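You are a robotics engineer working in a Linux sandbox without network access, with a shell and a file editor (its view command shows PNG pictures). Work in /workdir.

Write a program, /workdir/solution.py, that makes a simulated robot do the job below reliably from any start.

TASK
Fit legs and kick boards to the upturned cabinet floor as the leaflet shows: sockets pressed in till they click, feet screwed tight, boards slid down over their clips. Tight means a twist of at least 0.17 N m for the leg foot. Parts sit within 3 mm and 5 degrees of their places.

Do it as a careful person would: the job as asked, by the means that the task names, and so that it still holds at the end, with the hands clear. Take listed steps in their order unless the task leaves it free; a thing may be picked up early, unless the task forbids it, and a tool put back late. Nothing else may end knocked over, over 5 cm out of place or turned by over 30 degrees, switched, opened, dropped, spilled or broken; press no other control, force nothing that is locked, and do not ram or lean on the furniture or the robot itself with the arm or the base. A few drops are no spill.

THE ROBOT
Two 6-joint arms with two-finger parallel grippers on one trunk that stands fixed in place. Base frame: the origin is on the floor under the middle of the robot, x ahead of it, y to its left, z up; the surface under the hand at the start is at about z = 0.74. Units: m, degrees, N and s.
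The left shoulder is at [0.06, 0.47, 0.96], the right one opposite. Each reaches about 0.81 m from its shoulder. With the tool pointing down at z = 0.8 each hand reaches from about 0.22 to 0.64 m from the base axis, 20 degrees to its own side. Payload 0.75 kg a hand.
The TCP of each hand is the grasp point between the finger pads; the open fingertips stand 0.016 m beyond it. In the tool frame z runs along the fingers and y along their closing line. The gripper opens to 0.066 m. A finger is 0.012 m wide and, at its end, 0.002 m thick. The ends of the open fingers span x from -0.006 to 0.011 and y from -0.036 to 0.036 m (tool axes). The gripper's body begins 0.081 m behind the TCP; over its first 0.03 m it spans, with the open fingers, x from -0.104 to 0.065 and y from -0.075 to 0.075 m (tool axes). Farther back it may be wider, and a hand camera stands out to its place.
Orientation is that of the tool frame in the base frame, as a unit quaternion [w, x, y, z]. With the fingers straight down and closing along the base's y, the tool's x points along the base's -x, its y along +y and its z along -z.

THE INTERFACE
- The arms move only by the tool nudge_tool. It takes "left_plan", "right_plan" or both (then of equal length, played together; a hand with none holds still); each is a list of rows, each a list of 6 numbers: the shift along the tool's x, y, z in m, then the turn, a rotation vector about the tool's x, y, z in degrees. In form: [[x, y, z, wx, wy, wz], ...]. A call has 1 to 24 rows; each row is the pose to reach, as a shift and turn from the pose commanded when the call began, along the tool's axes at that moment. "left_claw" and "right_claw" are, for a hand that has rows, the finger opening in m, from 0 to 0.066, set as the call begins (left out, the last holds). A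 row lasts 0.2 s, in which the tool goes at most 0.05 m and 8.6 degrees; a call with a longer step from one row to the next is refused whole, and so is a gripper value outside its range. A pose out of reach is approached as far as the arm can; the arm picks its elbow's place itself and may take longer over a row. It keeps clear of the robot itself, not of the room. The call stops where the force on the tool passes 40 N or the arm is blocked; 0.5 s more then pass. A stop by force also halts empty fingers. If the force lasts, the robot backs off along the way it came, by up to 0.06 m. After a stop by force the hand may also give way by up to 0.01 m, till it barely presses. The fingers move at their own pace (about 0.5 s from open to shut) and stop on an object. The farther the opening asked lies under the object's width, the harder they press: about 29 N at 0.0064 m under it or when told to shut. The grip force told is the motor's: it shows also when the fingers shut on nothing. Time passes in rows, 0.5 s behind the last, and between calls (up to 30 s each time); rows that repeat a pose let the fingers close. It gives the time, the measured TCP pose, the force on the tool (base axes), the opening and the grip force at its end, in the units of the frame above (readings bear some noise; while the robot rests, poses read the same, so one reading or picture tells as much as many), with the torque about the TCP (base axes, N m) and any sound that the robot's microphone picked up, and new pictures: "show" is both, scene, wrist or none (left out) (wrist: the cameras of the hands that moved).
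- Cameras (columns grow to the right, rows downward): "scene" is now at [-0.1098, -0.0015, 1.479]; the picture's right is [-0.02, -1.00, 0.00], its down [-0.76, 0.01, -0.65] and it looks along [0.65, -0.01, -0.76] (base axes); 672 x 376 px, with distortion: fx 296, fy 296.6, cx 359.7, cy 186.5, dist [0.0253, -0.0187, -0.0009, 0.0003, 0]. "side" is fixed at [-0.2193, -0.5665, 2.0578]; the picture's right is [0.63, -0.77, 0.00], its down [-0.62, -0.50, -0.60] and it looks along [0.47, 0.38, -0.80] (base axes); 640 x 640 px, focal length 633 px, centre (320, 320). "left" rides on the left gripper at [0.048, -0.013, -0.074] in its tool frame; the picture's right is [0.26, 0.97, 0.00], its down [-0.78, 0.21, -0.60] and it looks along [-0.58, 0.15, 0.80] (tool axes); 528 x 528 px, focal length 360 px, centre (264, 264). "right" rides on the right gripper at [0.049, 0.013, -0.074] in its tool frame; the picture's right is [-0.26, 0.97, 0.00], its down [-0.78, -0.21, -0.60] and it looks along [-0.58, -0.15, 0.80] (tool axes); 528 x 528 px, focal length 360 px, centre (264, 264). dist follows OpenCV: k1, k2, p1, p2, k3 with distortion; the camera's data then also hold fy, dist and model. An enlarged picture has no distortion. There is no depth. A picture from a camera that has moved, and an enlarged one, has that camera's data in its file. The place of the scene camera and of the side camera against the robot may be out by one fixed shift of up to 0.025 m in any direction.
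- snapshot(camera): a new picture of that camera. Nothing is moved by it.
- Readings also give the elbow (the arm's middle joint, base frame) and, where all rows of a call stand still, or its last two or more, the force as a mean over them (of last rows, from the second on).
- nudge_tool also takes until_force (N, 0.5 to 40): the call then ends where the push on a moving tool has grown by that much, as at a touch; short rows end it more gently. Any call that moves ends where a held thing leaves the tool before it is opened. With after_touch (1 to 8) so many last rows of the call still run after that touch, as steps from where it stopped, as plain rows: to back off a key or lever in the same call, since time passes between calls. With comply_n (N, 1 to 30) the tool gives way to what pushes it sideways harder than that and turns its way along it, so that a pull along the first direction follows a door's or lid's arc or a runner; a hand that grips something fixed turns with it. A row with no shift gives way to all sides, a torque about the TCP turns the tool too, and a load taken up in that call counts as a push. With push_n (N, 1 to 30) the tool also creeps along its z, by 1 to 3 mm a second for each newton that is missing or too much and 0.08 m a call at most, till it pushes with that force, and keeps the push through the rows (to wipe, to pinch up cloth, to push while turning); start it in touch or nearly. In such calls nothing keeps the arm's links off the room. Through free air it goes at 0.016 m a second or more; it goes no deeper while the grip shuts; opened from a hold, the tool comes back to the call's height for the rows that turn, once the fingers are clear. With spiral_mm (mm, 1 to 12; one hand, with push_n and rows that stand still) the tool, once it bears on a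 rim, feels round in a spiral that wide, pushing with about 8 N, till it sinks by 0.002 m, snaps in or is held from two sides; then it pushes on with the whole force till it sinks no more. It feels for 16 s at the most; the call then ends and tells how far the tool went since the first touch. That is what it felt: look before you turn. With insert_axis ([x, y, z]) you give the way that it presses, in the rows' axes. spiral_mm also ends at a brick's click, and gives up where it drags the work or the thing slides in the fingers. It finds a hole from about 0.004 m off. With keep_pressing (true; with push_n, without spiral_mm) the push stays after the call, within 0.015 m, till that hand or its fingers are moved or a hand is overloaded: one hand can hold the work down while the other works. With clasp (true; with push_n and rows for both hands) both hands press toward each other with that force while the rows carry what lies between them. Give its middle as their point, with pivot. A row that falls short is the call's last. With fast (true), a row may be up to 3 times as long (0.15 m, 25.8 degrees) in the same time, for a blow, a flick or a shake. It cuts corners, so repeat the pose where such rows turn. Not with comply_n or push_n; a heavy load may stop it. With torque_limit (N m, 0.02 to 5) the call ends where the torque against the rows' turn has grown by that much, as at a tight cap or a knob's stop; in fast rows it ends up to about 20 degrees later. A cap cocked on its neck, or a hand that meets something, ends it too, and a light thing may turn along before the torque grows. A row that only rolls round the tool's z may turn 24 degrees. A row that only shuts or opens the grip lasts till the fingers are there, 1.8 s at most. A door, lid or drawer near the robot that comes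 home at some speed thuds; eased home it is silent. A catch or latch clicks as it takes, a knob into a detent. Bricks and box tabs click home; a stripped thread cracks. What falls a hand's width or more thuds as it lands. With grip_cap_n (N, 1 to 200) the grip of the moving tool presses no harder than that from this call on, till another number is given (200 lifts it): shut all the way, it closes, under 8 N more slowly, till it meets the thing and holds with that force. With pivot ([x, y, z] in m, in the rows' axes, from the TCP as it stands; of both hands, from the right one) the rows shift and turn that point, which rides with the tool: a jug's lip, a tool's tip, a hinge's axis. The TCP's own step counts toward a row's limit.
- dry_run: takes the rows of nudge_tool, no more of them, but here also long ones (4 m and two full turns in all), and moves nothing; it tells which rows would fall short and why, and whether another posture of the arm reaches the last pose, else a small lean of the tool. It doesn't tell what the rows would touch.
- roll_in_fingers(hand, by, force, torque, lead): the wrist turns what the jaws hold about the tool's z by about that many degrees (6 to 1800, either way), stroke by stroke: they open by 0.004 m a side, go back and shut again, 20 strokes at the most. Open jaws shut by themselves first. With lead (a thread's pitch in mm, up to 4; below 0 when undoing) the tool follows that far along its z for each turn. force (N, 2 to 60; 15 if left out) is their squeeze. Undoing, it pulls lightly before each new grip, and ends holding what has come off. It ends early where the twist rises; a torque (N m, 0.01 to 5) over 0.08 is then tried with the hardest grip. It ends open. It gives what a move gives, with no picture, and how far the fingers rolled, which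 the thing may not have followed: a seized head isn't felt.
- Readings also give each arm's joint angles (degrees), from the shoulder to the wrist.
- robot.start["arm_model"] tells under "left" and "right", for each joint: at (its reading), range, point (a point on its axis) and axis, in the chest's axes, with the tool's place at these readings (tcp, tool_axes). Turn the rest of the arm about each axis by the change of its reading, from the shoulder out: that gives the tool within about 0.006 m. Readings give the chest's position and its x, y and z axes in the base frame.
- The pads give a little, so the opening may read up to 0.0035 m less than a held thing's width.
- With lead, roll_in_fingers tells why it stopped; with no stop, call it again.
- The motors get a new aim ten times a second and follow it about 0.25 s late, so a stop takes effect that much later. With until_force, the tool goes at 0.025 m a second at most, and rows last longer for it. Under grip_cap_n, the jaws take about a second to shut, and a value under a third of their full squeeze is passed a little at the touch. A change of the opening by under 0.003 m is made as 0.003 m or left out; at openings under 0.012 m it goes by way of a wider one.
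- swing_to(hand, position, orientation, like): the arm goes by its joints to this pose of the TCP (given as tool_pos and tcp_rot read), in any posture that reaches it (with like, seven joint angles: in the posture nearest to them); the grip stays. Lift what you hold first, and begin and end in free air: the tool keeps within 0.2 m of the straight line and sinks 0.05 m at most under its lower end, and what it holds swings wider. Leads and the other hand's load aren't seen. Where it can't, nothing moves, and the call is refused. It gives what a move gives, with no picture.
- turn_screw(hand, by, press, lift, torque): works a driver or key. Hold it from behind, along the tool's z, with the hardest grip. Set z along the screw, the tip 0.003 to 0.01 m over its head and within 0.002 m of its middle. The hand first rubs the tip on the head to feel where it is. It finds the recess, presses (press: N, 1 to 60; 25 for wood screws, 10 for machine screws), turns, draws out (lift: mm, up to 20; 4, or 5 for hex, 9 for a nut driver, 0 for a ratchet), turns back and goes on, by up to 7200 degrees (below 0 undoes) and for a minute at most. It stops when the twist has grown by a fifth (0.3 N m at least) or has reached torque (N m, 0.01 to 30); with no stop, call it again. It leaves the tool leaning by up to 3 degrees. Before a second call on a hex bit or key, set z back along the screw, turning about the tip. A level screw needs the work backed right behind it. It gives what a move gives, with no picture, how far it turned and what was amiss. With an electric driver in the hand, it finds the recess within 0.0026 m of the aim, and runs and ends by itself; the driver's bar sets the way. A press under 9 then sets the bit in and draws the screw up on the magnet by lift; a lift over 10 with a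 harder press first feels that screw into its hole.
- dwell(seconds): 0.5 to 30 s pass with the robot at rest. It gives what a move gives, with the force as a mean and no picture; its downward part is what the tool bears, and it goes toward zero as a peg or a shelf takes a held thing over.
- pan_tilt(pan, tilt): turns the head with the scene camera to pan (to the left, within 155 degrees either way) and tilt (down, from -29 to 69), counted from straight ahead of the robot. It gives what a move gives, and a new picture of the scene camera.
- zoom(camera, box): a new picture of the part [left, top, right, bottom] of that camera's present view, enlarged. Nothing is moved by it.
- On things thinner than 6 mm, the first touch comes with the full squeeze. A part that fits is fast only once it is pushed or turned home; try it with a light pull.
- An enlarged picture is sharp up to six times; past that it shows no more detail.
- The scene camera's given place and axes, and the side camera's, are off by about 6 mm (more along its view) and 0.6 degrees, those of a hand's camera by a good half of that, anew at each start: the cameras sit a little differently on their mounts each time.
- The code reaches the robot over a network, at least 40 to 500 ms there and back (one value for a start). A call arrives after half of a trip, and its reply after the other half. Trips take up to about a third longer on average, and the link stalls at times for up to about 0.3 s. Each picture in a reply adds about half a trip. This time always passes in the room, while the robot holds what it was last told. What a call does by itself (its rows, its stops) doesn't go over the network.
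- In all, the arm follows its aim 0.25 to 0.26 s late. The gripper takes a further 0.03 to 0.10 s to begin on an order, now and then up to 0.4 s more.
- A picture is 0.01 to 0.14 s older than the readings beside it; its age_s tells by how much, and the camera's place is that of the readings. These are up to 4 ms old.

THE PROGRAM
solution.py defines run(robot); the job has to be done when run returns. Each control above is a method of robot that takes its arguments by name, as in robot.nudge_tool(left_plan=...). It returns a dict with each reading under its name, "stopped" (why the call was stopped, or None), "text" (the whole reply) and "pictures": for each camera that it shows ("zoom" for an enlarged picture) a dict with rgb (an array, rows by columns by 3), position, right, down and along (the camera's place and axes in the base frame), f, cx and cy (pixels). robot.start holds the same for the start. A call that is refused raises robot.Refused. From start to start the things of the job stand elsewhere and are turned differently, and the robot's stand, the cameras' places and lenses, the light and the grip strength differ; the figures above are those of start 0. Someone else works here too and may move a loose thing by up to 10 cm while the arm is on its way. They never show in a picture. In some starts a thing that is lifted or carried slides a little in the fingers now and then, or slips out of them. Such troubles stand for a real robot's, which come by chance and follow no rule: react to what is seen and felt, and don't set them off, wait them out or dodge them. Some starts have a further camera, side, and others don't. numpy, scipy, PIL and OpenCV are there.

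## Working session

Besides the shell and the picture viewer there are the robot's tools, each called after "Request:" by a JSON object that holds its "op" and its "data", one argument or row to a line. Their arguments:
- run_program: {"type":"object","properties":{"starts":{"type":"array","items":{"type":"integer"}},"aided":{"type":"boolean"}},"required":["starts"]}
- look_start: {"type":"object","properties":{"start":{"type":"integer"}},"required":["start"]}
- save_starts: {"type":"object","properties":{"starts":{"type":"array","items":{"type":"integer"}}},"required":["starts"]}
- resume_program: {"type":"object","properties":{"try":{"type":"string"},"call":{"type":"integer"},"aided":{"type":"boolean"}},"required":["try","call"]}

Start 0 reads:
time_s: 0.0
left_tool_pos: [0.4138, 0.3212, 0.978]
left_tcp_rot: [-0.009, 0.001, 1.0, 0.004]
left_ft_force: [-0.4, -0.2, -0.4]
left_moment: [-0.03, 0.04, -0.04]
left_finger_gap: 0.0661
left_grasp_force: 0.1
left_joint angles: [22.8, 7.2, 0.0, 96.8, 0.0, 77.2, 22.6]
left_elbow: [0.1492, 0.4331, 1.25]
right_tool_pos: [0.3449, -0.0691, 0.9872]
right_tcp_rot: [-0.006, -0.004, 1.0, -0.01]
right_ft_force: [0.6, 1.2, 0.5]
right_moment: [-0.03, 0.0, -0.03]
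right_finger_gap: 0.0661
right_grasp_force: 0.0
right_joint angles: [54.6, 28.7, 0.0, 62.7, 0.0, 89.8, 54.2]
right_elbow: [0.1741, -0.3101, 1.1938]
chest position: [-0.0001, 0.0001, 0.9601]
chest axes: [[1.0, 0.0, 0.0], [0.0, 1.0, 0.0], [0.0, 0.0, 1.0]]
head pan, tilt: [-0.9, 49.7]
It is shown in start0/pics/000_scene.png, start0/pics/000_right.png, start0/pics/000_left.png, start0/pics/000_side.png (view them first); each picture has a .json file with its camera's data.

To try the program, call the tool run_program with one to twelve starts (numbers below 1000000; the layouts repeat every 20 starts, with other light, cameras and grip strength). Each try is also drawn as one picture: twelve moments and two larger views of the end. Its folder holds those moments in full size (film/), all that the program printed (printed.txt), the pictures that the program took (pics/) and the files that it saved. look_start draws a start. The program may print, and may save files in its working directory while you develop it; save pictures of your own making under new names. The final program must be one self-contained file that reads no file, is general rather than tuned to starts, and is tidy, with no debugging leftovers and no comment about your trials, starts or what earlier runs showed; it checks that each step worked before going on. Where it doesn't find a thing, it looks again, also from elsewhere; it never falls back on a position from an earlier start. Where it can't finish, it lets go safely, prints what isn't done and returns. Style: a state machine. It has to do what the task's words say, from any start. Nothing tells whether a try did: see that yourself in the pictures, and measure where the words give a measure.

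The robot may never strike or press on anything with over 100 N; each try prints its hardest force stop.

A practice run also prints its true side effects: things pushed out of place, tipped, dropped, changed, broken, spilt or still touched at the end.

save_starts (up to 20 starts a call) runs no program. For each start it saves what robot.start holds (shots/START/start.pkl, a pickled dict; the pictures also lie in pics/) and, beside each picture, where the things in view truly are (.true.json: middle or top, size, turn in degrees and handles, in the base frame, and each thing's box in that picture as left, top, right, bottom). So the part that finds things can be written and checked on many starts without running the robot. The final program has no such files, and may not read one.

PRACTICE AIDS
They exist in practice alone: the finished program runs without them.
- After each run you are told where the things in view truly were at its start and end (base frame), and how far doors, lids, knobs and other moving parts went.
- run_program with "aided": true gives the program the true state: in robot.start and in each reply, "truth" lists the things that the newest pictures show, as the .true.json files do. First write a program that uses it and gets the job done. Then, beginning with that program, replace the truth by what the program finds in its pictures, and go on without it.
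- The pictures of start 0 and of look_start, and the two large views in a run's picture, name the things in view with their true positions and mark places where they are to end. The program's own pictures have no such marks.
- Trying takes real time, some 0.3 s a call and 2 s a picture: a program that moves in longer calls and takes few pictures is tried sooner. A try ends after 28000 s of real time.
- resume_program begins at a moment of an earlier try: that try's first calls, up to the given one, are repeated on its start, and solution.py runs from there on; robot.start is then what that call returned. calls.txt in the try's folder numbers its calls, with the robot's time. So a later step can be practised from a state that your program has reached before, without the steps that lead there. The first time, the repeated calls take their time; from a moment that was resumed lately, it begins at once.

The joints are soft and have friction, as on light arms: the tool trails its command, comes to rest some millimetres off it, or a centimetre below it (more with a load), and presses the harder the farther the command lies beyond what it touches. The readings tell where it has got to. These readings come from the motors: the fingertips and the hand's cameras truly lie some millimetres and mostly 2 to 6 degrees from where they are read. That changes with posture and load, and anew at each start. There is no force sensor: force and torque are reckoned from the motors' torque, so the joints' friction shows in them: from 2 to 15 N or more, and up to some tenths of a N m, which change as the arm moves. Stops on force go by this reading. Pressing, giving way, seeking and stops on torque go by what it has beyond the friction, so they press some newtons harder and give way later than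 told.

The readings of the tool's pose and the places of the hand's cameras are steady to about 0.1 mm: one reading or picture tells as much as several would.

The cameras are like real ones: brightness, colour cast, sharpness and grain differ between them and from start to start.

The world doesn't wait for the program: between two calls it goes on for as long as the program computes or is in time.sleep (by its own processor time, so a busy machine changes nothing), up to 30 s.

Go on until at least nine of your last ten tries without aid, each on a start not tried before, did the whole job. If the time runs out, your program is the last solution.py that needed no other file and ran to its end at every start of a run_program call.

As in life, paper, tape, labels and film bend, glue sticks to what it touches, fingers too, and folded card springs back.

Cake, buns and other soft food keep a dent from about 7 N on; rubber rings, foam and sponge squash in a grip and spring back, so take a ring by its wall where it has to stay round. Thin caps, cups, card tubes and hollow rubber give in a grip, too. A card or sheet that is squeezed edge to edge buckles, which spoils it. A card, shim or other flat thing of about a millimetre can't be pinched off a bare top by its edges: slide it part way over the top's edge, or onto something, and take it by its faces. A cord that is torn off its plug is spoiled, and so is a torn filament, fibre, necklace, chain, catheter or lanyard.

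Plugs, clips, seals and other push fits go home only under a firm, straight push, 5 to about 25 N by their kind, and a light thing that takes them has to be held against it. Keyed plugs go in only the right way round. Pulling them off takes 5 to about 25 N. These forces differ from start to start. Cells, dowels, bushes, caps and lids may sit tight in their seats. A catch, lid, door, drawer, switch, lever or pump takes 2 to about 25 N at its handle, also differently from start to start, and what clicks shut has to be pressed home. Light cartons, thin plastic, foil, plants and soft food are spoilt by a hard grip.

```bash
cd /workdir; ls -laR . | head -60; nproc; free -g; python3 -V; pip list 2>/dev/null
```

```text
.:
total 16
drwxr-xr-x  4 agent agent 4096 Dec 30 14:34 .
drwxr-xr-x 22 root  root  4096 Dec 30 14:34 ..
drwxr-xr-x  2 agent agent 4096 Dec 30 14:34 pics
drwxr-xr-x  3 agent agent 4096 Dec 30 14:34 start0

./pics:
total 8
drwxr-xr-x 2 agent agent 4096 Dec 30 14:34 .
drwxr-xr-x 4 agent agent 4096 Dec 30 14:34 ..

./start0:
total 12
drwxr-xr-x 3 agent agent 4096 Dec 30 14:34 .
drwxr-xr-x 4 agent agent 4096 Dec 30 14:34 ..
drwxr-xr-x 2 agent agent 4096 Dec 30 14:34 pics

./start0/pics:
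total 1668
drwxr-xr-x 2 agent agent   4096 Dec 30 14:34 .
drwxr-xr-x 3 agent agent   4096 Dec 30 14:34 ..
-rw-r--r-- 1 agent agent    195 Jan  1  1970 000_left.json
-rw-r--r-- 1 agent agent 311858 Jan  1  1970 000_left.png
-rw-r--r-- 1 agent agent    201 Jan  1  1970 000_right.json
-rw-r--r-- 1 agent agent 389019 Jan  1  1970 000_right.png
-rw-r--r-- 1 agent agent    277 Jan  1  1970 000_scene.json
-rw-r--r-- 1 agent agent 376595 Jan  1  1970 000_scene.png
-rw-r--r-- 1 agent agent    200 Jan  1  1970 000_side.json
-rw-r--r-- 1 agent agent 599024 Jan  1  1970 000_side.png
2
               total        used        free      shared  buff/cache   available
Mem:               3           0           3           0           0           3
Swap:              0           0           0
Python 3.13.15
```

View /workdir/start0/pics/000_scene.png

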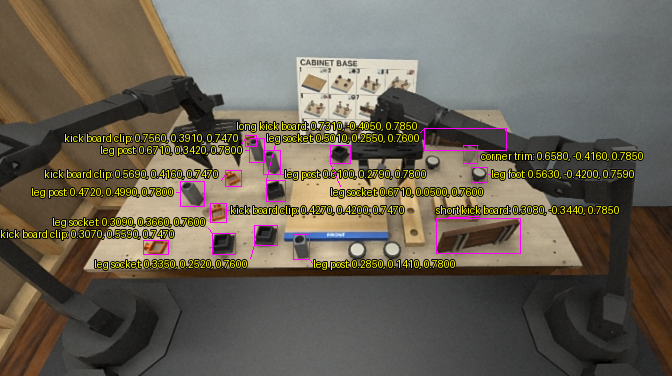

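View /workdir/start0/pics/000_side.png

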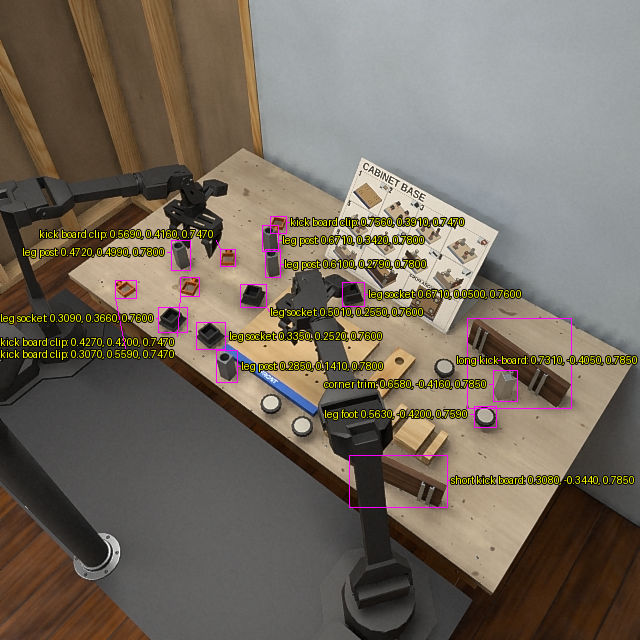

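View /workdir/start0/pics/000_left.png

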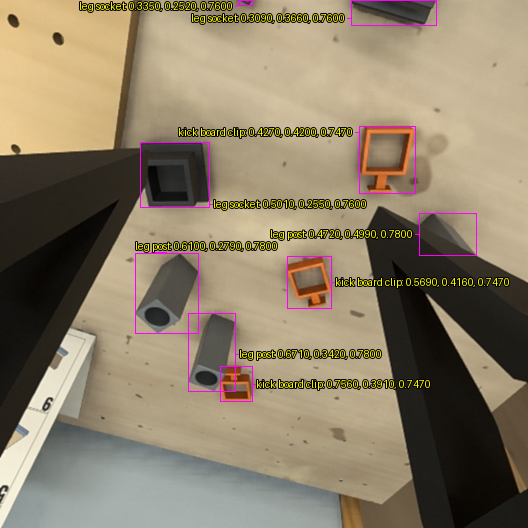

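View /workdir/start0/pics/000_right.png

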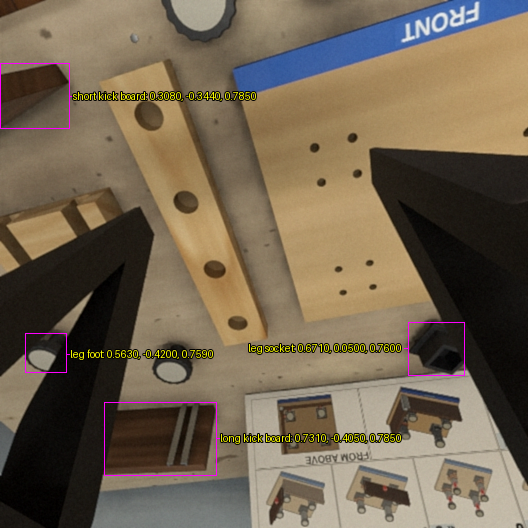

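Request:
{"op": "save_starts", "data": {
  "starts": [0,1,2,3,4,5,6,7,8,9,10,11,12,13,14,15,16,17,18,19]
}}

```text
shots/0: start.pkl, pics/000_scene.true.json, pics/000_right.true.json, pics/000_left.true.json, pics/000_side.true.json
shots/1: start.pkl, pics/000_scene.true.json, pics/000_right.true.json, pics/000_left.true.json, pics/000_side.true.json
shots/2: start.pkl, pics/000_scene.true.json, pics/000_right.true.json, pics/000_left.true.json, pics/000_side.true.json
shots/3: start.pkl, pics/000_scene.true.json, pics/000_right.true.json, pics/000_left.true.json, pics/000_side.true.json
shots/4: start.pkl, pics/000_scene.true.json, pics/000_right.true.json, pics/000_left.true.json, pics/000_side.true.json
shots/5: start.pkl, pics/000_scene.true.json, pics/000_right.true.json, pics/000_left.true.json, pics/000_side.true.json
shots/6: start.pkl, pics/000_scene.true.json, pics/000_right.true.json, pics/000_left.true.json, pics/000_side.true.json
shots/7: start.pkl, pics/000_scene.true.json, pics/000_right.true.json, pics/000_left.true.json, pics/000_side.true.json
shots/8: start.pkl, pics/000_scene.true.json, pics/000_right.true.json, pics/000_left.true.json, pics/000_side.true.json
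shots/9: start.pkl, pics/000_scene.true.json, pics/000_right.true.json, pics/000_left.true.json, pics/000_side.true.json
shots/10: start.pkl, pics/000_scene.true.json, pics/000_right.true.json, pics/000_left.true.json, pics/000_side.true.json
shots/11: start.pkl, pics/000_scene.true.json, pics/000_right.true.json, pics/000_left.true.json, pics/000_side.true.json
shots/12: start.pkl, pics/000_scene.true.json, pics/000_right.true.json, pics/000_left.true.json, pics/000_side.true.json
shots/13: start.pkl, pics/000_scene.true.json, pics/000_right.true.json, pics/000_left.true.json, pics/000_side.true.json
shots/14: start.pkl, pics/000_scene.true.json, pics/000_right.true.json, pics/000_left.true.json, pics/000_side.true.json
shots/15: start.pkl, pics/000_scene.true.json, pics/000_right.true.json, pics/000_left.true.json, pics/000_side.true.json
shots/16: start.pkl, pics/000_scene.true.json, pics/000_right.true.json, pics/000_left.true.json, pics/000_side.true.json
shots/17: start.pkl, pics/000_scene.true.json, pics/000_right.true.json, pics/000_left.true.json, pics/000_side.true.json
shots/18: start.pkl, pics/000_scene.true.json, pics/000_right.true.json, pics/000_left.true.json, pics/000_side.true.json
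shots/19: start.pkl, pics/000_scene.true.json, pics/000_right.true.json, pics/000_left.true.json, pics/000_side.true.json
```

```bash
cd /workdir; cat start0/pics/*.json; python3 -c "
import numpy, scipy, PIL, cv2
print(numpy.__version__, scipy.__version__, PIL.__version__, cv2.__version__)"; python3 -c "import matplotlib" ; python3 -c "import torch"; python3 -c "import sklearn"; python3 -c "import numba"; which gcc g++ cc clang; lscpu | head -40; df -h /workdir
```

```text
{"position": [0.3667, 0.3088, 1.0516], "right": [-0.255, 0.9669, 0.0104], "down": [0.7868, 0.2013, 0.5835], "along": [0.5621, 0.1569, -0.812], "f": 360.1, "cx": 264.0, "cy": 264.0, "age_s": 0.12}{"position": [0.2977, -0.0553, 1.0612], "right": [0.2492, 0.9682, -0.0226], "down": [0.7846, -0.1881, 0.5909], "along": [0.5678, -0.1651, -0.8065], "f": 360.1, "cx": 264.0, "cy": 264.0, "age_s": 0.114}{"position": [-0.1098, -0.0015, 1.479], "right": [-0.0155, -0.9999, 0.0], "down": [-0.7625, 0.0118, -0.6468], "along": [0.6467, -0.01, -0.7626], "f": 296.0, "cx": 359.7, "cy": 186.5, "fy": 296.6, "dist": [0.0253, -0.0187, -0.0009, 0.0003, 0], "model": "radial", "age_s": 0.109}{"position": [-0.2193, -0.5665, 2.0578], "right": [0.6321, -0.7749, 0.0], "down": [-0.6188, -0.5048, -0.6019], "along": [0.4664, 0.3804, -0.7986], "f": 632.6, "cx": 320.0, "cy": 320.0, "age_s": 0.095}2.3.5 1.16.1 12.3.0 4.12.0
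Filesystem      Size  Used Avail Use% Mounted on
/dev/vda        252G  1.5G   80G   2% /Traceback (most recent call last):
  File "<string>", line 1, in <module>
    import matplotlib
ModuleNotFoundError: No module named 'matplotlib'
Traceback (most recent call last):
  File "<string>", line 1, in <module>
    import torch
ModuleNotFoundError: No module named 'torch'
Traceback (most recent call last):
  File "<string>", line 1, in <module>
    import sklearn
ModuleNotFoundError: No module named 'sklearn'
Traceback (most recent call last):
  File "<string>", line 1, in <module>
    import numba
ModuleNotFoundError: No module named 'numba'
which: no gcc in (/usr/local/sbin:/usr/local/bin:/usr/sbin:/usr/bin:/sbin:/bin)
which: no g++ in (/usr/local/sbin:/usr/local/bin:/usr/sbin:/usr/bin:/sbin:/bin)
which: no cc in (/usr/local/sbin:/usr/local/bin:/usr/sbin:/usr/bin:/sbin:/bin)
which: no clang in (/usr/local/sbin:/usr/local/bin:/usr/sbin:/usr/bin:/sbin:/bin)
bash: lscpu: command not found
```

```bash
cd /workdir; cat > solution.py <<'EOF'
import numpy as np
from PIL import Image
def run(robot):
    def sv(r,k,n):
        Image.fromarray(r['pictures'][k]['rgb']).save(n)
        print(n,{a:(b if a!='rgb' else b.shape) for a,b in r['pictures'][k].items()})
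    r=robot.swing_to(hand='right',position=[0.3,-0.45,1.05],orientation=[0,0,1,0])
    print(r['text'])
    r=robot.swing_to(hand='left',position=[0.3,0.45,1.05],orientation=[0,0,1,0])
    print(r['text'])
    r=robot.snapshot(camera='scene'); sv(r,'scene','s.png')
    print(r)
    r=robot.zoom(camera='scene',box=[285,50,435,150]); sv(r,'zoom','z1.png')
    print(r['text'])
    r=robot.zoom(camera='scene',box=[290,55,360,135]); sv(r,'zoom','z2.png')
    r=robot.zoom(camera='scene',box=[355,55,425,135]); sv(r,'zoom','z3.png')
    r=robot.zoom(camera='scene',box=[400,120,560,260]); sv(r,'zoom','z4.png')
    r=robot.zoom(camera='scene',box=[130,120,290,260]); sv(r,'zoom','z5.png')
    r=robot.zoom(camera='scene',box=[270,130,430,270]); sv(r,'zoom','z6.png')
EOF
```

```text
(no output)
```

Request:
{"op": "run_program", "data": {
  "starts": [0],
  "aided": true
}}

```text
start 0: the program ran to its end; ended at 5 s after 9 calls; force stops 0; side effects: none; picture: runs/002_start0/film.png
truly, at the start (base frame, m): leg post middle [0.671, 0.342, 0.78], turned -5.0 degrees; leg post middle [0.285, 0.141, 0.78], turned -83.0 degrees; leg post middle [0.472, 0.499, 0.78], turned 76.0 degrees; leg post middle [0.61, 0.279, 0.78], turned -123.0 degrees; kick board clip middle [0.569, 0.416, 0.747], turned 128.0 degrees; kick board clip middle [0.427, 0.42, 0.747], turned 111.0 degrees; kick board clip middle [0.307, 0.559, 0.747], turned 176.0 degrees; kick board clip middle [0.756, 0.391, 0.747], turned -66.0 degrees; long kick board middle [0.731, -0.405, 0.785], turned 83.0 degrees; short kick board middle [0.308, -0.344, 0.785], turned 101.0 degrees; corner trim middle [0.658, -0.416, 0.785], turned -128.0 degrees; leg socket middle [0.335, 0.252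, 0.76], turned -94.0 degrees; leg socket middle [0.309, 0.366, 0.76], turned -83.0 degrees; leg socket middle [0.671, 0.05, 0.76], turned -35.0 degrees; leg socket middle [0.501, 0.255, 0.76], turned -158.0 degrees; leg foot middle [0.563, -0.42, 0.759], turned -98.0 degrees
truly, at the end (base frame, m): leg post middle [0.671, 0.342, 0.78], turned -5.0 degrees; leg post middle [0.285, 0.141, 0.78], turned -83.0 degrees; leg post middle [0.472, 0.499, 0.78], turned 76.0 degrees; leg post middle [0.61, 0.279, 0.78], turned -123.0 degrees; kick board clip middle [0.569, 0.416, 0.747], turned 128.0 degrees; kick board clip middle [0.427, 0.42, 0.747], turned 111.0 degrees; kick board clip middle [0.307, 0.559, 0.747], turned 176.0 degrees; kick board clip middle [0.756, 0.391, 0.747], turned -66.0 degrees; long kick board middle [0.731, -0.405, 0.785], turned 83.0 degrees; short kick board middle [0.308, -0.344, 0.785], turned 101.0 degrees; corner trim middle [0.658, -0.416, 0.785], turned -128.0 degrees; leg socket middle [0.335, 0.252, 0.76], turned -94.0 degrees; leg socket middle [0.309, 0.366, 0.76], turned -83.0 degrees; leg socket middle [0.671, 0.05, 0.76], turned -35.0 degrees; leg socket middle [0.501, 0.255, 0.76], turned -158.0 degrees; leg foot middle [0.563, -0.42, 0.759], turned -98.0 degrees
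5,  64],
        [100,  84,  62],
        [100,  82,  61],
        ...,
        [108, 113, 113],
        [107, 112, 110],
        [107, 113, 112]],

       [[103,  86,  64],
        [101,  84,  63],
        [100,  82,  61],
        ...,
        [108, 112, 112],
        [106, 111, 109],
        [104, 109, 110]],

       ...,

       [[ 74,  48,  30],
        [ 81,  52,  31],
        [ 90,  58,  36],
        ...,
        [ 62,  39,  24],
        [ 60,  38,  24],
        [ 56,  36,  24]],

       [[ 78,  49,  31],
        [ 85,  53,  33],
        [ 94,  60,  37],
        ...,
        [ 64,  41,  26],
        [ 60,  38,  23],
        [ 59,  38,  25]],

       [[ 86,  56,  36],
        [ 89,  55,  33],
        [ 93,  57,  32],
        ...,
        [ 66,  43,  26],
        [ 64,  41,  24],
        [ 60,  38,  23]]], shape=(376, 672, 3), dtype=uint8)}}}
z1.png {'position': array([-0.1098, -0.0015,  1.479 ]), 'right': array([-0.0155, -0.9999,  0.    ]), 'down': array([-0.7625,  0.0118, -0.6468]), 'along': array([ 0.6467, -0.01  , -0.7626]), 'f': 1127.4, 'cx': 334.7, 'cy': 515.7, 'age_s': 0.12, 'rgb': (378, 672, 3)}
3.81 times; it has an f, cx and cy of its own
z2.png {'position': array([-0.1098, -0.0015,  1.479 ]), 'right': array([-0.0155, -0.9999,  0.    ]), 'down': array([-0.7625,  0.0118, -0.6468]), 'along': array([ 0.6467, -0.01  , -0.7626]), 'f': 1409.4, 'cx': 500.9, 'cy': 621.5, 'age_s': 0.107, 'rgb': (378, 672, 3)}
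z3.png {'position': array([-0.1098, -0.0015,  1.479 ]), 'right': array([-0.0155, -0.9999,  0.    ]), 'down': array([-0.7625,  0.0118, -0.6468]), 'along': array([ 0.6467, -0.01  , -0.7626]), 'f': 1409.4, 'cx': 192.0, 'cy': 621.5, 'age_s': 0.117, 'rgb': (378, 672, 3)}
z4.png {'position': array([-0.1098, -0.0015,  1.479 ]), 'right': array([-0.0155, -0.9999,  0.    ]), 'down': array([-0.7625,  0.0118, -0.6468]), 'along': array([ 0.6467, -0.01  , -0.7626]), 'f': 801.3, 'cx': 12.7, 'cy': 179.1, 'age_s': 0.103, 'rgb': (378, 672, 3)}
z5.png {'position': array([-0.1098, -0.0015,  1.479 ]), 'right': array([-0.0155, -0.9999,  0.    ]), 'down': array([-0.7625,  0.0118, -0.6468]), 'along': array([ 0.6467, -0.01  , -0.7626]), 'f': 802.2, 'cx': 739.0, 'cy': 179.1, 'age_s': 0.1, 'rgb': (378, 672, 3)}
z6.png {'position': array([-0.1098, -0.0015,  1.479 ]), 'right': array([-0.0155, -0.9999,  0.    ]), 'down': array([-0.7625,  0.0118, -0.6468]), 'along': array([ 0.6467, -0.01  , -0.7626]), 'f': 801.3, 'cx': 362.0, 'cy': 152.3, 'age_s': 0.129, 'rgb': (378, 672, 3)}
```

```bash
cd /workdir; ls -R runs/002_start0; cat runs/002_start0/calls.txt; head -60 runs/002_start0/printed.txt
```

```text
runs/002_start0:
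calls.txt
film
film.png
pics
printed.txt
s.png
solution.py
z1.png
z2.png
z3.png
z4.png
z5.png
z6.png

runs/002_start0/film:
00_0s.png
01_0s.png
02_0s.png
03_3s.png
04_3s.png
05_3s.png
06_3s.png
07_3s.png
08_3s.png
09_5s.png
10_5s.png
11_5s.png

runs/002_start0/pics:
000_left.json
000_left.png
000_right.json
000_right.png
000_scene.json
000_scene.png
000_side.json
000_side.png
003_scene.json
003_scene.png
004_zoom.json
004_zoom.png
005_zoom.json
005_zoom.png
006_zoom.json
006_zoom.png
007_zoom.json
007_zoom.png
008_zoom.json
008_zoom.png
009_zoom.json
009_zoom.png
1 1.8 s swing_to
2 3.1 s swing_to
3 3.1 s snapshot
4 3.4 s zoom
5 3.6 s zoom
6 3.8 s zoom
7 4.0 s zoom
8 4.3 s zoom
9 4.5 s zoom
time_s: 1.8
left_tool_pos: [0.4138, 0.3212, 0.978]
left_tcp_rot: [-0.009, 0.001, 1.0, 0.004]
left_ft_force: [1.0, 0.2, 0.4]
left_moment: [-0.04, -0.01, 0.0]
left_finger_gap: 0.0661
left_grasp_force: 0.1
left_joint angles: [22.8, 7.2, 0.0, 96.8, 0.0, 77.2, 22.6]
left_elbow: [0.1492, 0.4331, 1.25]
right_tool_pos: [0.3009, -0.4494, 1.0461]
right_tcp_rot: [-0.008, 0.0, 1.0, -0.002]
right_ft_force: [2.7, 1.5, 1.1]
right_moment: [-0.06, 0.01, -0.05]
right_finger_gap: 0.0661
right_grasp_force: 0.0
right_joint angles: [5.0, -21.5, 0.0, 114.3, -0.1, 88.1, 4.9]
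right_elbow: [0.0059, -0.4751, 1.2609]
chest position: [-0.0001, 0.0001, 0.9601]
chest axes: [[1.0, -0.0001, 0.0], [0.0001, 1.0, 0.0], [0.0, 0.0, 1.0]]
head pan, tilt: [-0.9, 49.7]
time_s: 3.1
left_tool_pos: [0.3013, 0.4484, 1.046]
left_tcp_rot: [-0.007, 0.001, 1.0, 0.001]
left_ft_force: [2.8, -1.0, 1.4]
left_moment: [-0.06, -0.04, 0.04]
left_finger_gap: 0.0661
left_grasp_force: 0.0
left_joint angles: [5.1, -21.4, 0.0, 114.4, 0.0, 88.0, 4.9]
left_elbow: [0.006, 0.475, 1.2609]
right_tool_pos: [0.3007, -0.4493, 1.046]
right_tcp_rot: [-0.008, -0.001, 1.0, -0.002]
right_ft_force: [1.3, 0.8, 0.8]
right_moment: [-0.04, 0.0, -0.01]
right_finger_gap: 0.0661
right_grasp_force: 0.1
right_joint angles: [5.0, -21.5, 0.0, 114.4, -0.1, 88.1, 4.9]
right_elbow: [0.0059, -0.4751, 1.2609]
chest position: [-0.0001, 0.0001, 0.9601]
chest axes: [[1.0, 0.0001, 0.0], [-0.0001, 1.0, 0.0], [0.0, 0.0, 1.0]]
head pan, tilt: [-0.9, 49.7]
s.png {'position': array([-0.1098, -0.0015,  1.479 ]), 'right': array([-0.0154, -0.9999,  0.    ]), 'down': array([-0.7625,  0.0118, -0.6468]), 'along': array([ 0.6468, -0.01  , -0.7626]), 'f': 296.0, 'cx': 359.7, 'cy': 186.5, 'fy': 296.6, 'dist': array([ 0.0253, -0.0187, -0.0009,  0.0003,  0.    ]), 'model': 'radial', 'age_s': 0.114, 'rgb': (376, 672, 3)}
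{'stopped': None, 'text': 'taken', 'taken': '', 'truth': [{'name': 'leg post', 'centre': [0.671, 0.342, 0.78], 'size': [0.03, 0.03, 0.08], 'yaw': -5.0, 'tilt': 0, 'foot_top_z': [0.74, 0.82]}, {'name': 'leg post', 'centre': [0.285, 0.141, 0.78], 'size': [0.03, 0.03, 0.08], 'yaw': -83.0, 'tilt': 0, 'foot_top_z': [0.74, 0.82]}, {'name': 'leg post', 'centre': [0.472, 0.499, 0.78], 'size': [0.03, 0.03, 0.08], 'yaw': 76.0, 'tilt': 0, 'foot_top_z': [0.74, 0.82]}, {'name': 'leg post', 'centre': [0.61, 0.279, 0.78], 'size': [0.03, 0.03, 0.08], 'yaw': -123.0, 'tilt': 0, 'foot_top_z': [0.74, 0.82]}, {'name': 'kick board clip', 'centre': [0.569, 0.416, 0.747], 'size': [0.038, 0.054, 0.014], 'yaw': 128.0, 'tilt': 0, 'foot_top_z': [0.74, 0.754]}, {'name': 'kick board clip', 'centre': [0.427, 0.42, 0.747], 'size': [0.038, 0.054, 0.014], 'yaw': 111.0, 'tilt': 0, 'foot_top_z': [0.74, 0.754]}, {'name': 'kick board clip', 'centre': [0.307, 0.559, 0.747], 'size': [0.038, 0.054, 0.014], 'yaw': 176.0, 'tilt': 0, 'foot_top_z': [0.74, 0.754]}, {'name': 'kick board clip', 'centre': [0.756, 0.391, 0.747], 'size': [0.038, 0.054, 0.014], 'yaw': -66.0, 'tilt': 0, 'foot_top_z': [0.74, 0.754]}, {'name': 'long kick board', 'centre': [0.731, -0.405, 0.785], 'size': [0.27, 0.023, 0.09], 'yaw': 83.0, 'tilt': 0, 'foot_top_z': [0.74, 0.83]}, {'name': 'short kick board', 'centre': [0.308, -0.344, 0.785], 'size': [0.215, 0.023, 0.09], 'yaw': 101.0, 'tilt': 0, 'foot_top_z': [0.74, 0.83]}, {'name': 'corner trim', 'centre': [0.658, -0.416, 0.785], 'size': [0.028, 0.028, 0.09], 'yaw': -128.0, 'tilt': 0, 'foot_top_z': [0.74, 0.83]}, {'name': 'leg socket', 'centre': [0.335, 0.252, 0.76], 'size': [0.054, 0.054, 0.04], 'yaw': -94.0, 'tilt': 0, 'foot_top_z': [0.74, 0.78]}, {'name': 'leg socket', 'centre': [0.309, 0.366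, 0.76], 'size': [0.054, 0.054, 0.04], 'yaw': -83.0, 'tilt': 0, 'foot_top_z': [0.74, 0.78]}, {'name': 'leg socket', 'centre': [0.671, 0.05, 0.76], 'size': [0.054, 0.054, 0.04], 'yaw': -35.0, 'tilt': 0, 'foot_top_z': [0.74, 0.78]}, {'name': 'leg socket', 'centre': [0.501, 0.255, 0.76], 'size': [0.054, 0.054, 0.04], 'yaw': -158.0, 'tilt': 0, 'foot_top_z': [0.74, 0.78]}, {'name': 'leg foot', 'centre': [0.563, -0.42, 0.759], 'size': [0.049, 0.049, 0.038], 'yaw': -98.0, 'tilt': 0, 'foot_top_z': [0.74, 0.778]}], 'pictures': {'scene': {'position': array([-0.1098, -0.0015,  1.479 ]), 'right': array([-0.0154, -0.9999,  0.    ]), 'down': array([-0.7625,  0.0118, -0.6468]), 'along': array([ 0.6468, -0.01  , -0.7626]), 'f': 296.0, 'cx': 359.7, 'cy': 186.5, 'fy': 296.6, 'dist': array([ 0.0253, -0.0187, -0.0009,  0.0003,  0.    ]), 'model': 'radial', 'age_s': 0.114, 'rgb': array([[[ 99,  80,  60],
        [ 99,  81,  60],
        [ 98,  80,  59],
        ...,
        [105, 110, 109],
        [105, 109, 108],
        [105, 110, 109]],

       [[103,  85,  64],
        [100,  84,  62],
        [100,  82,  61],
        ...,
        [108, 113, 113],
        [107, 112, 110],
        [107, 113, 112]],

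       [[103,  86,  64],
        [101,  84,  63],
        [100,  82,  61],
```

View /workdir/runs/002_start0/film.png

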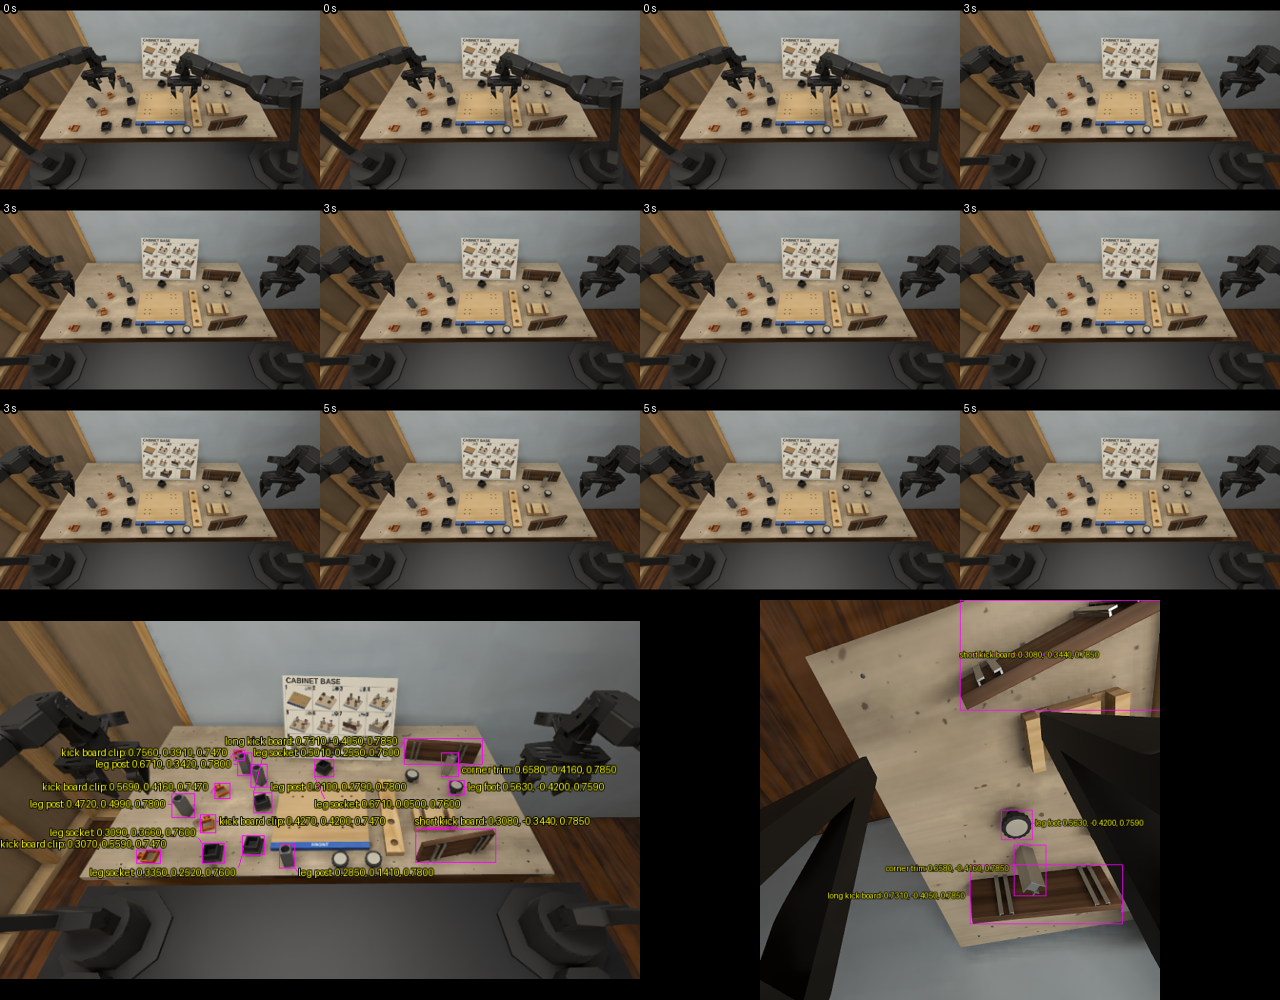

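```bash
cd /workdir; mkdir -p tmp; cat > tools.py <<'EOF'
import numpy as np, cv2, json, sys
from PIL import Image
def grid(files, cols, out, scale=1.0):
    ims=[np.array(Image.open(f).convert('RGB')) if isinstance(f,str) else f for f in files]
    ims=[cv2.resize(i,None,fx=scale,fy=scale,interpolation=cv2.INTER_CUBIC if scale>1 else cv2.INTER_AREA) if scale!=1 else i for i in ims]
    h=max(i.shape[0] for i in ims); w=max(i.shape[1] for i in ims)
    rows=(len(ims)+cols-1)//cols
    G=np.zeros((rows*h,cols*w,3),np.uint8)
    for k,i in enumerate(ims):
        G[(k//cols)*h:(k//cols)*h+i.shape[0],(k%cols)*w:(k%cols)*w+i.shape[1]]=i
    Image.fromarray(G).save(out)
if __name__=='__main__':
    grid(sys.argv[4:],int(sys.argv[1]),sys.argv[3],float(sys.argv[2]))
EOF
python3 tools.py 1 2.2 tmp/a.png runs/002_start0/z1.png; python3 tools.py 2 1.2 tmp/b.png runs/002_start0/z[456].png runs/002_start0/s.png
```

```text
(no output)
```

View /workdir/tmp/a.png

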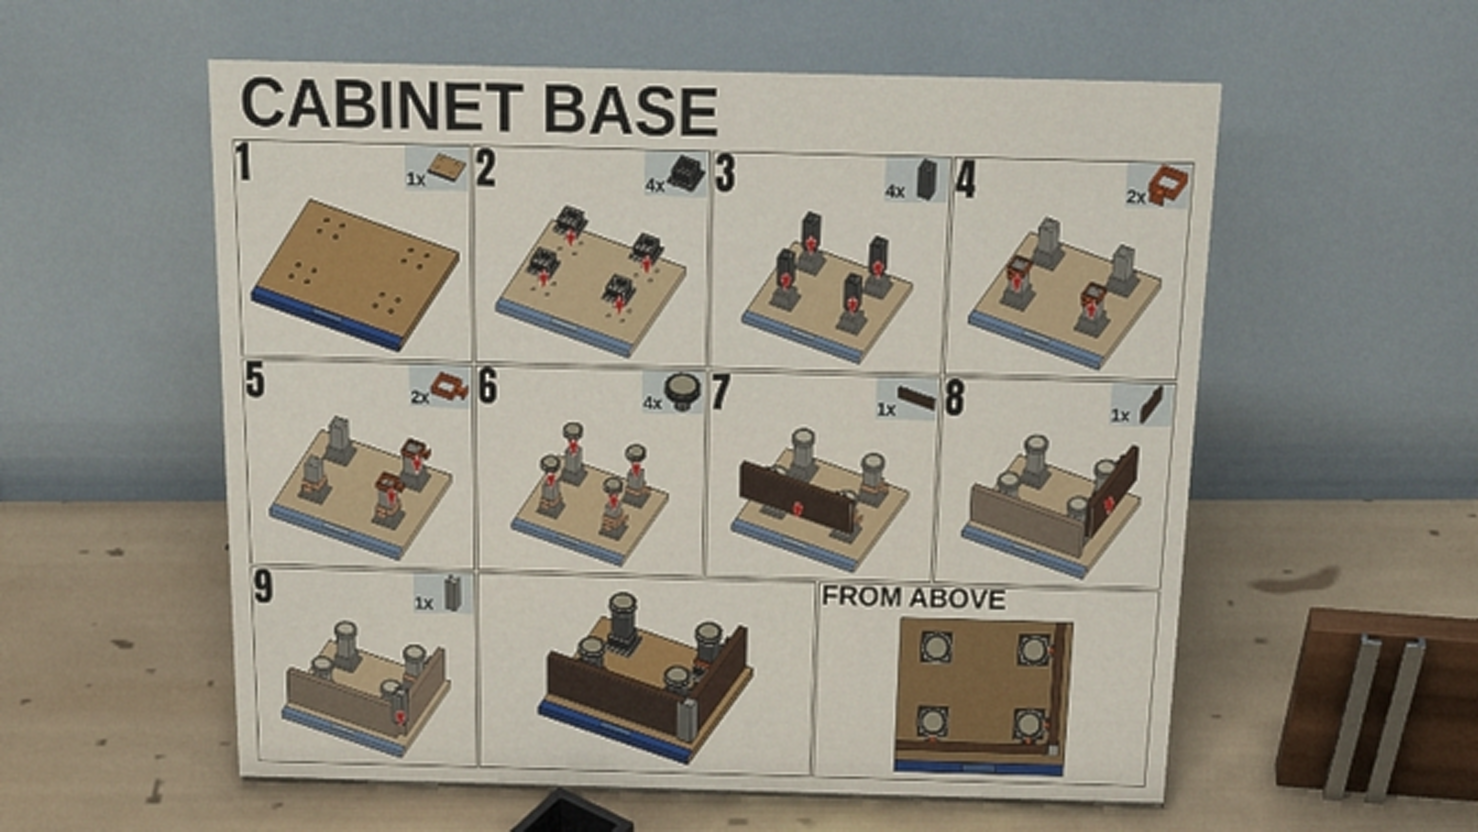

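View /workdir/tmp/b.png

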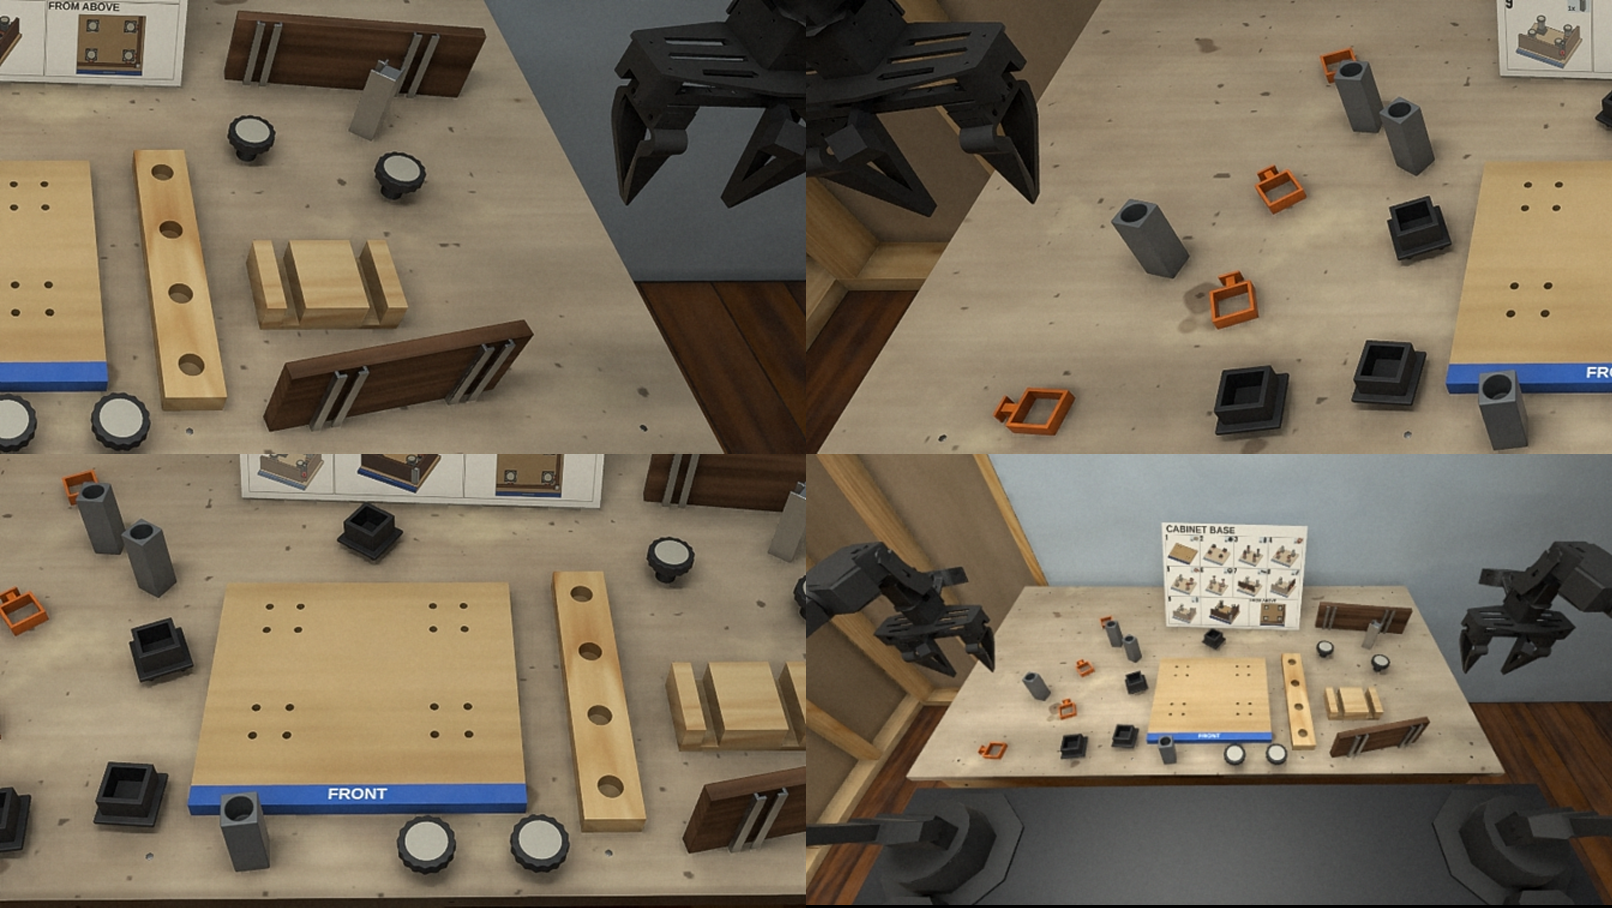

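```bash
cd /workdir; python3 - <<'EOF'
import pickle, numpy as np
from tools import grid
ims=[]
for s in range(20):
    d=pickle.load(open(f'shots/{s}/start.pkl','rb'))
    p=d['pictures']['scene']
    print(s, list(d['pictures']), p['position'], p['f'],p['cx'],p['cy'],p['dist'],d['head pan, tilt'],d['left_tool_pos'],d['right_tool_pos'],d['chest position'], d['pictures']['left']['f'],d['pictures']['right']['f'], d['arm_model']['left']['point'][0])
    ims.append(p['rgb'][30:300,60:620])
grid(ims[:10],3,'tmp/a.png'); grid(ims[10:],3,'tmp/b.png')
EOF
```

```text
0 ['scene', 'right', 'left', 'side'] [-0.1098 -0.0015  1.479 ] 296.0 359.7 186.5 [ 0.0253 -0.0187 -0.0009  0.0003  0.    ] [-0.9, 49.7] [0.4138, 0.3212, 0.978] [0.3449, -0.0691, 0.9872] [-0.0001, 0.0001, 0.9601] 360.1 360.1 [0.06, 0.47, -0.048]
1 ['scene', 'right', 'left', 'side'] [-0.1153  0.0211  1.4752] 272.2 359.7 186.5 [ 0.0253 -0.0187 -0.0009  0.0003  0.    ] [12.9, 52.0] [0.3725, 0.3217, 1.0329] [0.3449, -0.0662, 0.9969] [-0.0, 0.0, 0.9597] 360.1 360.1 [0.06, 0.47, -0.048]
2 ['scene', 'right', 'left', 'side'] [-0.1108 -0.0081  1.4781] 301.8 359.7 186.5 [ 0.0253 -0.0187 -0.0009  0.0003  0.    ] [-4.8, 50.2] [0.2724, 0.0988, 1.0679] [0.3119, -0.1672, 1.076] [0.0001, -0.0, 0.9601] 360.1 360.1 [0.06, 0.47, -0.0481]
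3 ['scene', 'right', 'left', 'side'] [-0.1032 -0.025   1.4932] 270.0 359.7 186.5 [ 0.0253 -0.0187 -0.0009  0.0003  0.    ] [-13.5, 41.7] [0.3629, 0.6671, 0.9794] [0.3537, -0.222, 0.9889] [0.0001, 0.0, 0.9599] 360.1 360.1 [0.06, 0.47, -0.0481]
4 ['scene', 'right', 'left', 'side'] [-0.1242 -0.0023  1.4635] 275.8 359.7 186.5 [ 0.0253 -0.0187 -0.0009  0.0003  0.    ] [-1.6, 59.5] [0.3179, 0.1555, 1.0207] [0.3283, -0.1286, 1.0273] [0.0002, 0.0, 0.9601] 360.1 360.1 [0.06, 0.47, -0.048]
5 ['scene', 'right', 'left', 'side'] [-0.1089  0.0019  1.48  ] 316.4 359.7 186.5 [ 0.0253 -0.0187 -0.0009  0.0003  0.    ] [1.1, 49.1] [0.3695, 0.2881, 1.0709] [0.2849, -0.0398, 1.0732] [0.0, -0.0, 0.9599] 360.1 360.1 [0.06, 0.47, -0.048]
6 ['scene', 'right', 'left', 'side'] [-1.1090e-01  1.2000e-03  1.4775e+00] 271.5 359.7 186.5 [ 0.0253 -0.0187 -0.0009  0.0003  0.    ] [0.7, 50.6] [0.3515, 0.3624, 1.0088] [0.287, -0.0014, 1.0065] [0.0001, 0.0001, 0.96] 360.1 360.1 [0.06, 0.47, -0.048]
7 ['scene', 'right', 'left', 'side'] [-0.1279 -0.0075  1.4606] 267.0 359.7 186.5 [ 0.0253 -0.0187 -0.0009  0.0003  0.    ] [-5.4, 61.6] [0.3541, 0.2229, 1.0484] [0.3487, -0.0463, 0.9847] [0.0, -0.0001, 0.9598] 360.1 360.1 [0.06, 0.47, -0.048]
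8 ['scene', 'right', 'left', 'side'] [-0.1097  0.0036  1.4792] 307.8 359.7 186.5 [ 0.0253 -0.0187 -0.0009  0.0003  0.    ] [2.1, 49.6] [0.3714, 0.1908, 0.9846] [0.3914, -0.141, 0.9504] [0.0, -0.0001, 0.96] 360.1 360.1 [0.06, 0.47, -0.048]
9 ['scene', 'right', 'left', 'side'] [-0.1213 -0.0088  1.4667] 336.3 359.7 186.5 [ 0.0253 -0.0187 -0.0009  0.0003  0.    ] [-5.8, 57.4] [0.3199, 0.1511, 1.0647] [0.3341, -0.1114, 0.9745] [0.0001, -0.0001, 0.96] 360.1 360.1 [0.06, 0.47, -0.048]
10 ['scene', 'right', 'left', 'side'] [-0.1086  0.0057  1.4808] 335.5 359.7 186.5 [ 0.0253 -0.0187 -0.0009  0.0003  0.    ] [3.3, 48.7] [0.3031, 0.1842, 1.0823] [0.2807, -0.0658, 1.0754] [0.0001, 0.0002, 0.96] 360.1 360.1 [0.06, 0.47, -0.048]
11 ['scene', 'right', 'left', 'side'] [-0.1193 -0.0178  1.4699] 281.0 359.7 186.5 [ 0.0253 -0.0187 -0.0009  0.0003  0.    ] [-11.4, 55.3] [0.3057, 0.7366, 1.03] [0.3265, -0.1342, 1.0544] [0.0, -0.0, 0.9599] 360.1 360.1 [0.06, 0.47, -0.048]
12 ['scene', 'right', 'left', 'side'] [-0.1027 -0.006   1.4893] 268.7 359.7 186.5 [ 0.0253 -0.0187 -0.0009  0.0003  0.    ] [-3.3, 43.9] [0.3123, 0.1673, 1.0633] [0.3335, -0.1139, 1.0428] [0.0, 0.0, 0.9602] 360.1 360.1 [0.06, 0.47, -0.048]
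13 ['scene', 'right', 'left', 'side'] [-0.1225 -0.0132  1.466 ] 339.1 359.7 186.5 [ 0.0253 -0.0187 -0.0009  0.0003  0.    ] [-8.9, 57.8] [0.3496, 0.2302, 1.0567] [0.3342, -0.1123, 1.0355] [0.0001, 0.0001, 0.96] 360.1 360.1 [0.06, 0.47, -0.048]
14 ['scene', 'right', 'left', 'side'] [-0.1149 -0.0026  1.4729] 297.6 359.7 186.5 [ 0.0253 -0.0187 -0.0009  0.0003  0.    ] [-1.6, 53.4] [0.3387, 0.0993, 1.0254] [0.3613, -0.2094, 1.0239] [-0.0, 0.0, 0.9601] 360.1 360.1 [0.06, 0.47, -0.048]
15 ['scene', 'right', 'left', 'side'] [-0.1182  0.0099  1.4699] 324.5 359.7 186.5 [ 0.0253 -0.0187 -0.0009  0.0003  0.    ] [6.3, 55.3] [0.274, 0.0944, 1.0586] [0.2623, -0.1224, 1.081] [0.0001, -0.0, 0.9599] 360.1 360.1 [0.06, 0.47, -0.048]
16 ['scene', 'right', 'left', 'side'] [-0.1163  0.0122  1.4722] 329.9 359.7 186.5 [ 0.0253 -0.0187 -0.0009  0.0003  0.    ] [7.7, 53.8] [0.351, 0.2273, 1.0599] [0.3385, -0.0966, 0.9851] [-0.0, 0.0002, 0.9597] 360.1 360.1 [0.06, 0.47, -0.048]
17 ['scene', 'right', 'left', 'side'] [-1.2010e-01 -2.0000e-04  1.4674e+00] 284.5 359.7 186.5 [ 0.0253 -0.0187 -0.0009  0.0003  0.    ] [-0.1, 56.9] [0.3486, 0.055, 0.9847] [0.3596, -0.212, 1.0099] [0.0001, 0.0001, 0.9602] 360.1 360.1 [0.06, 0.47, -0.048]
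18 ['scene', 'right', 'left', 'side'] [-0.1052  0.0139  1.4867] 266.8 359.7 186.5 [ 0.0253 -0.0187 -0.0009  0.0003  0.    ] [7.8, 45.3] [0.412, 0.3207, 1.0699] [0.2837, -0.0521, 1.0622] [-0.0001, 0.0001, 0.96] 360.1 360.1 [0.06, 0.47, -0.048]
19 ['scene', 'right', 'left', 'side'] [-0.1095 -0.0031  1.4794] 315.0 359.7 186.5 [ 0.0253 -0.0187 -0.0009  0.0003  0.    ] [-1.8, 49.4] [0.3325, 0.1201, 1.0205] [0.3666, -0.199, 1.0015] [-0.0, 0.0001, 0.9601] 360.1 360.1 [0.06, 0.47, -0.048]
```

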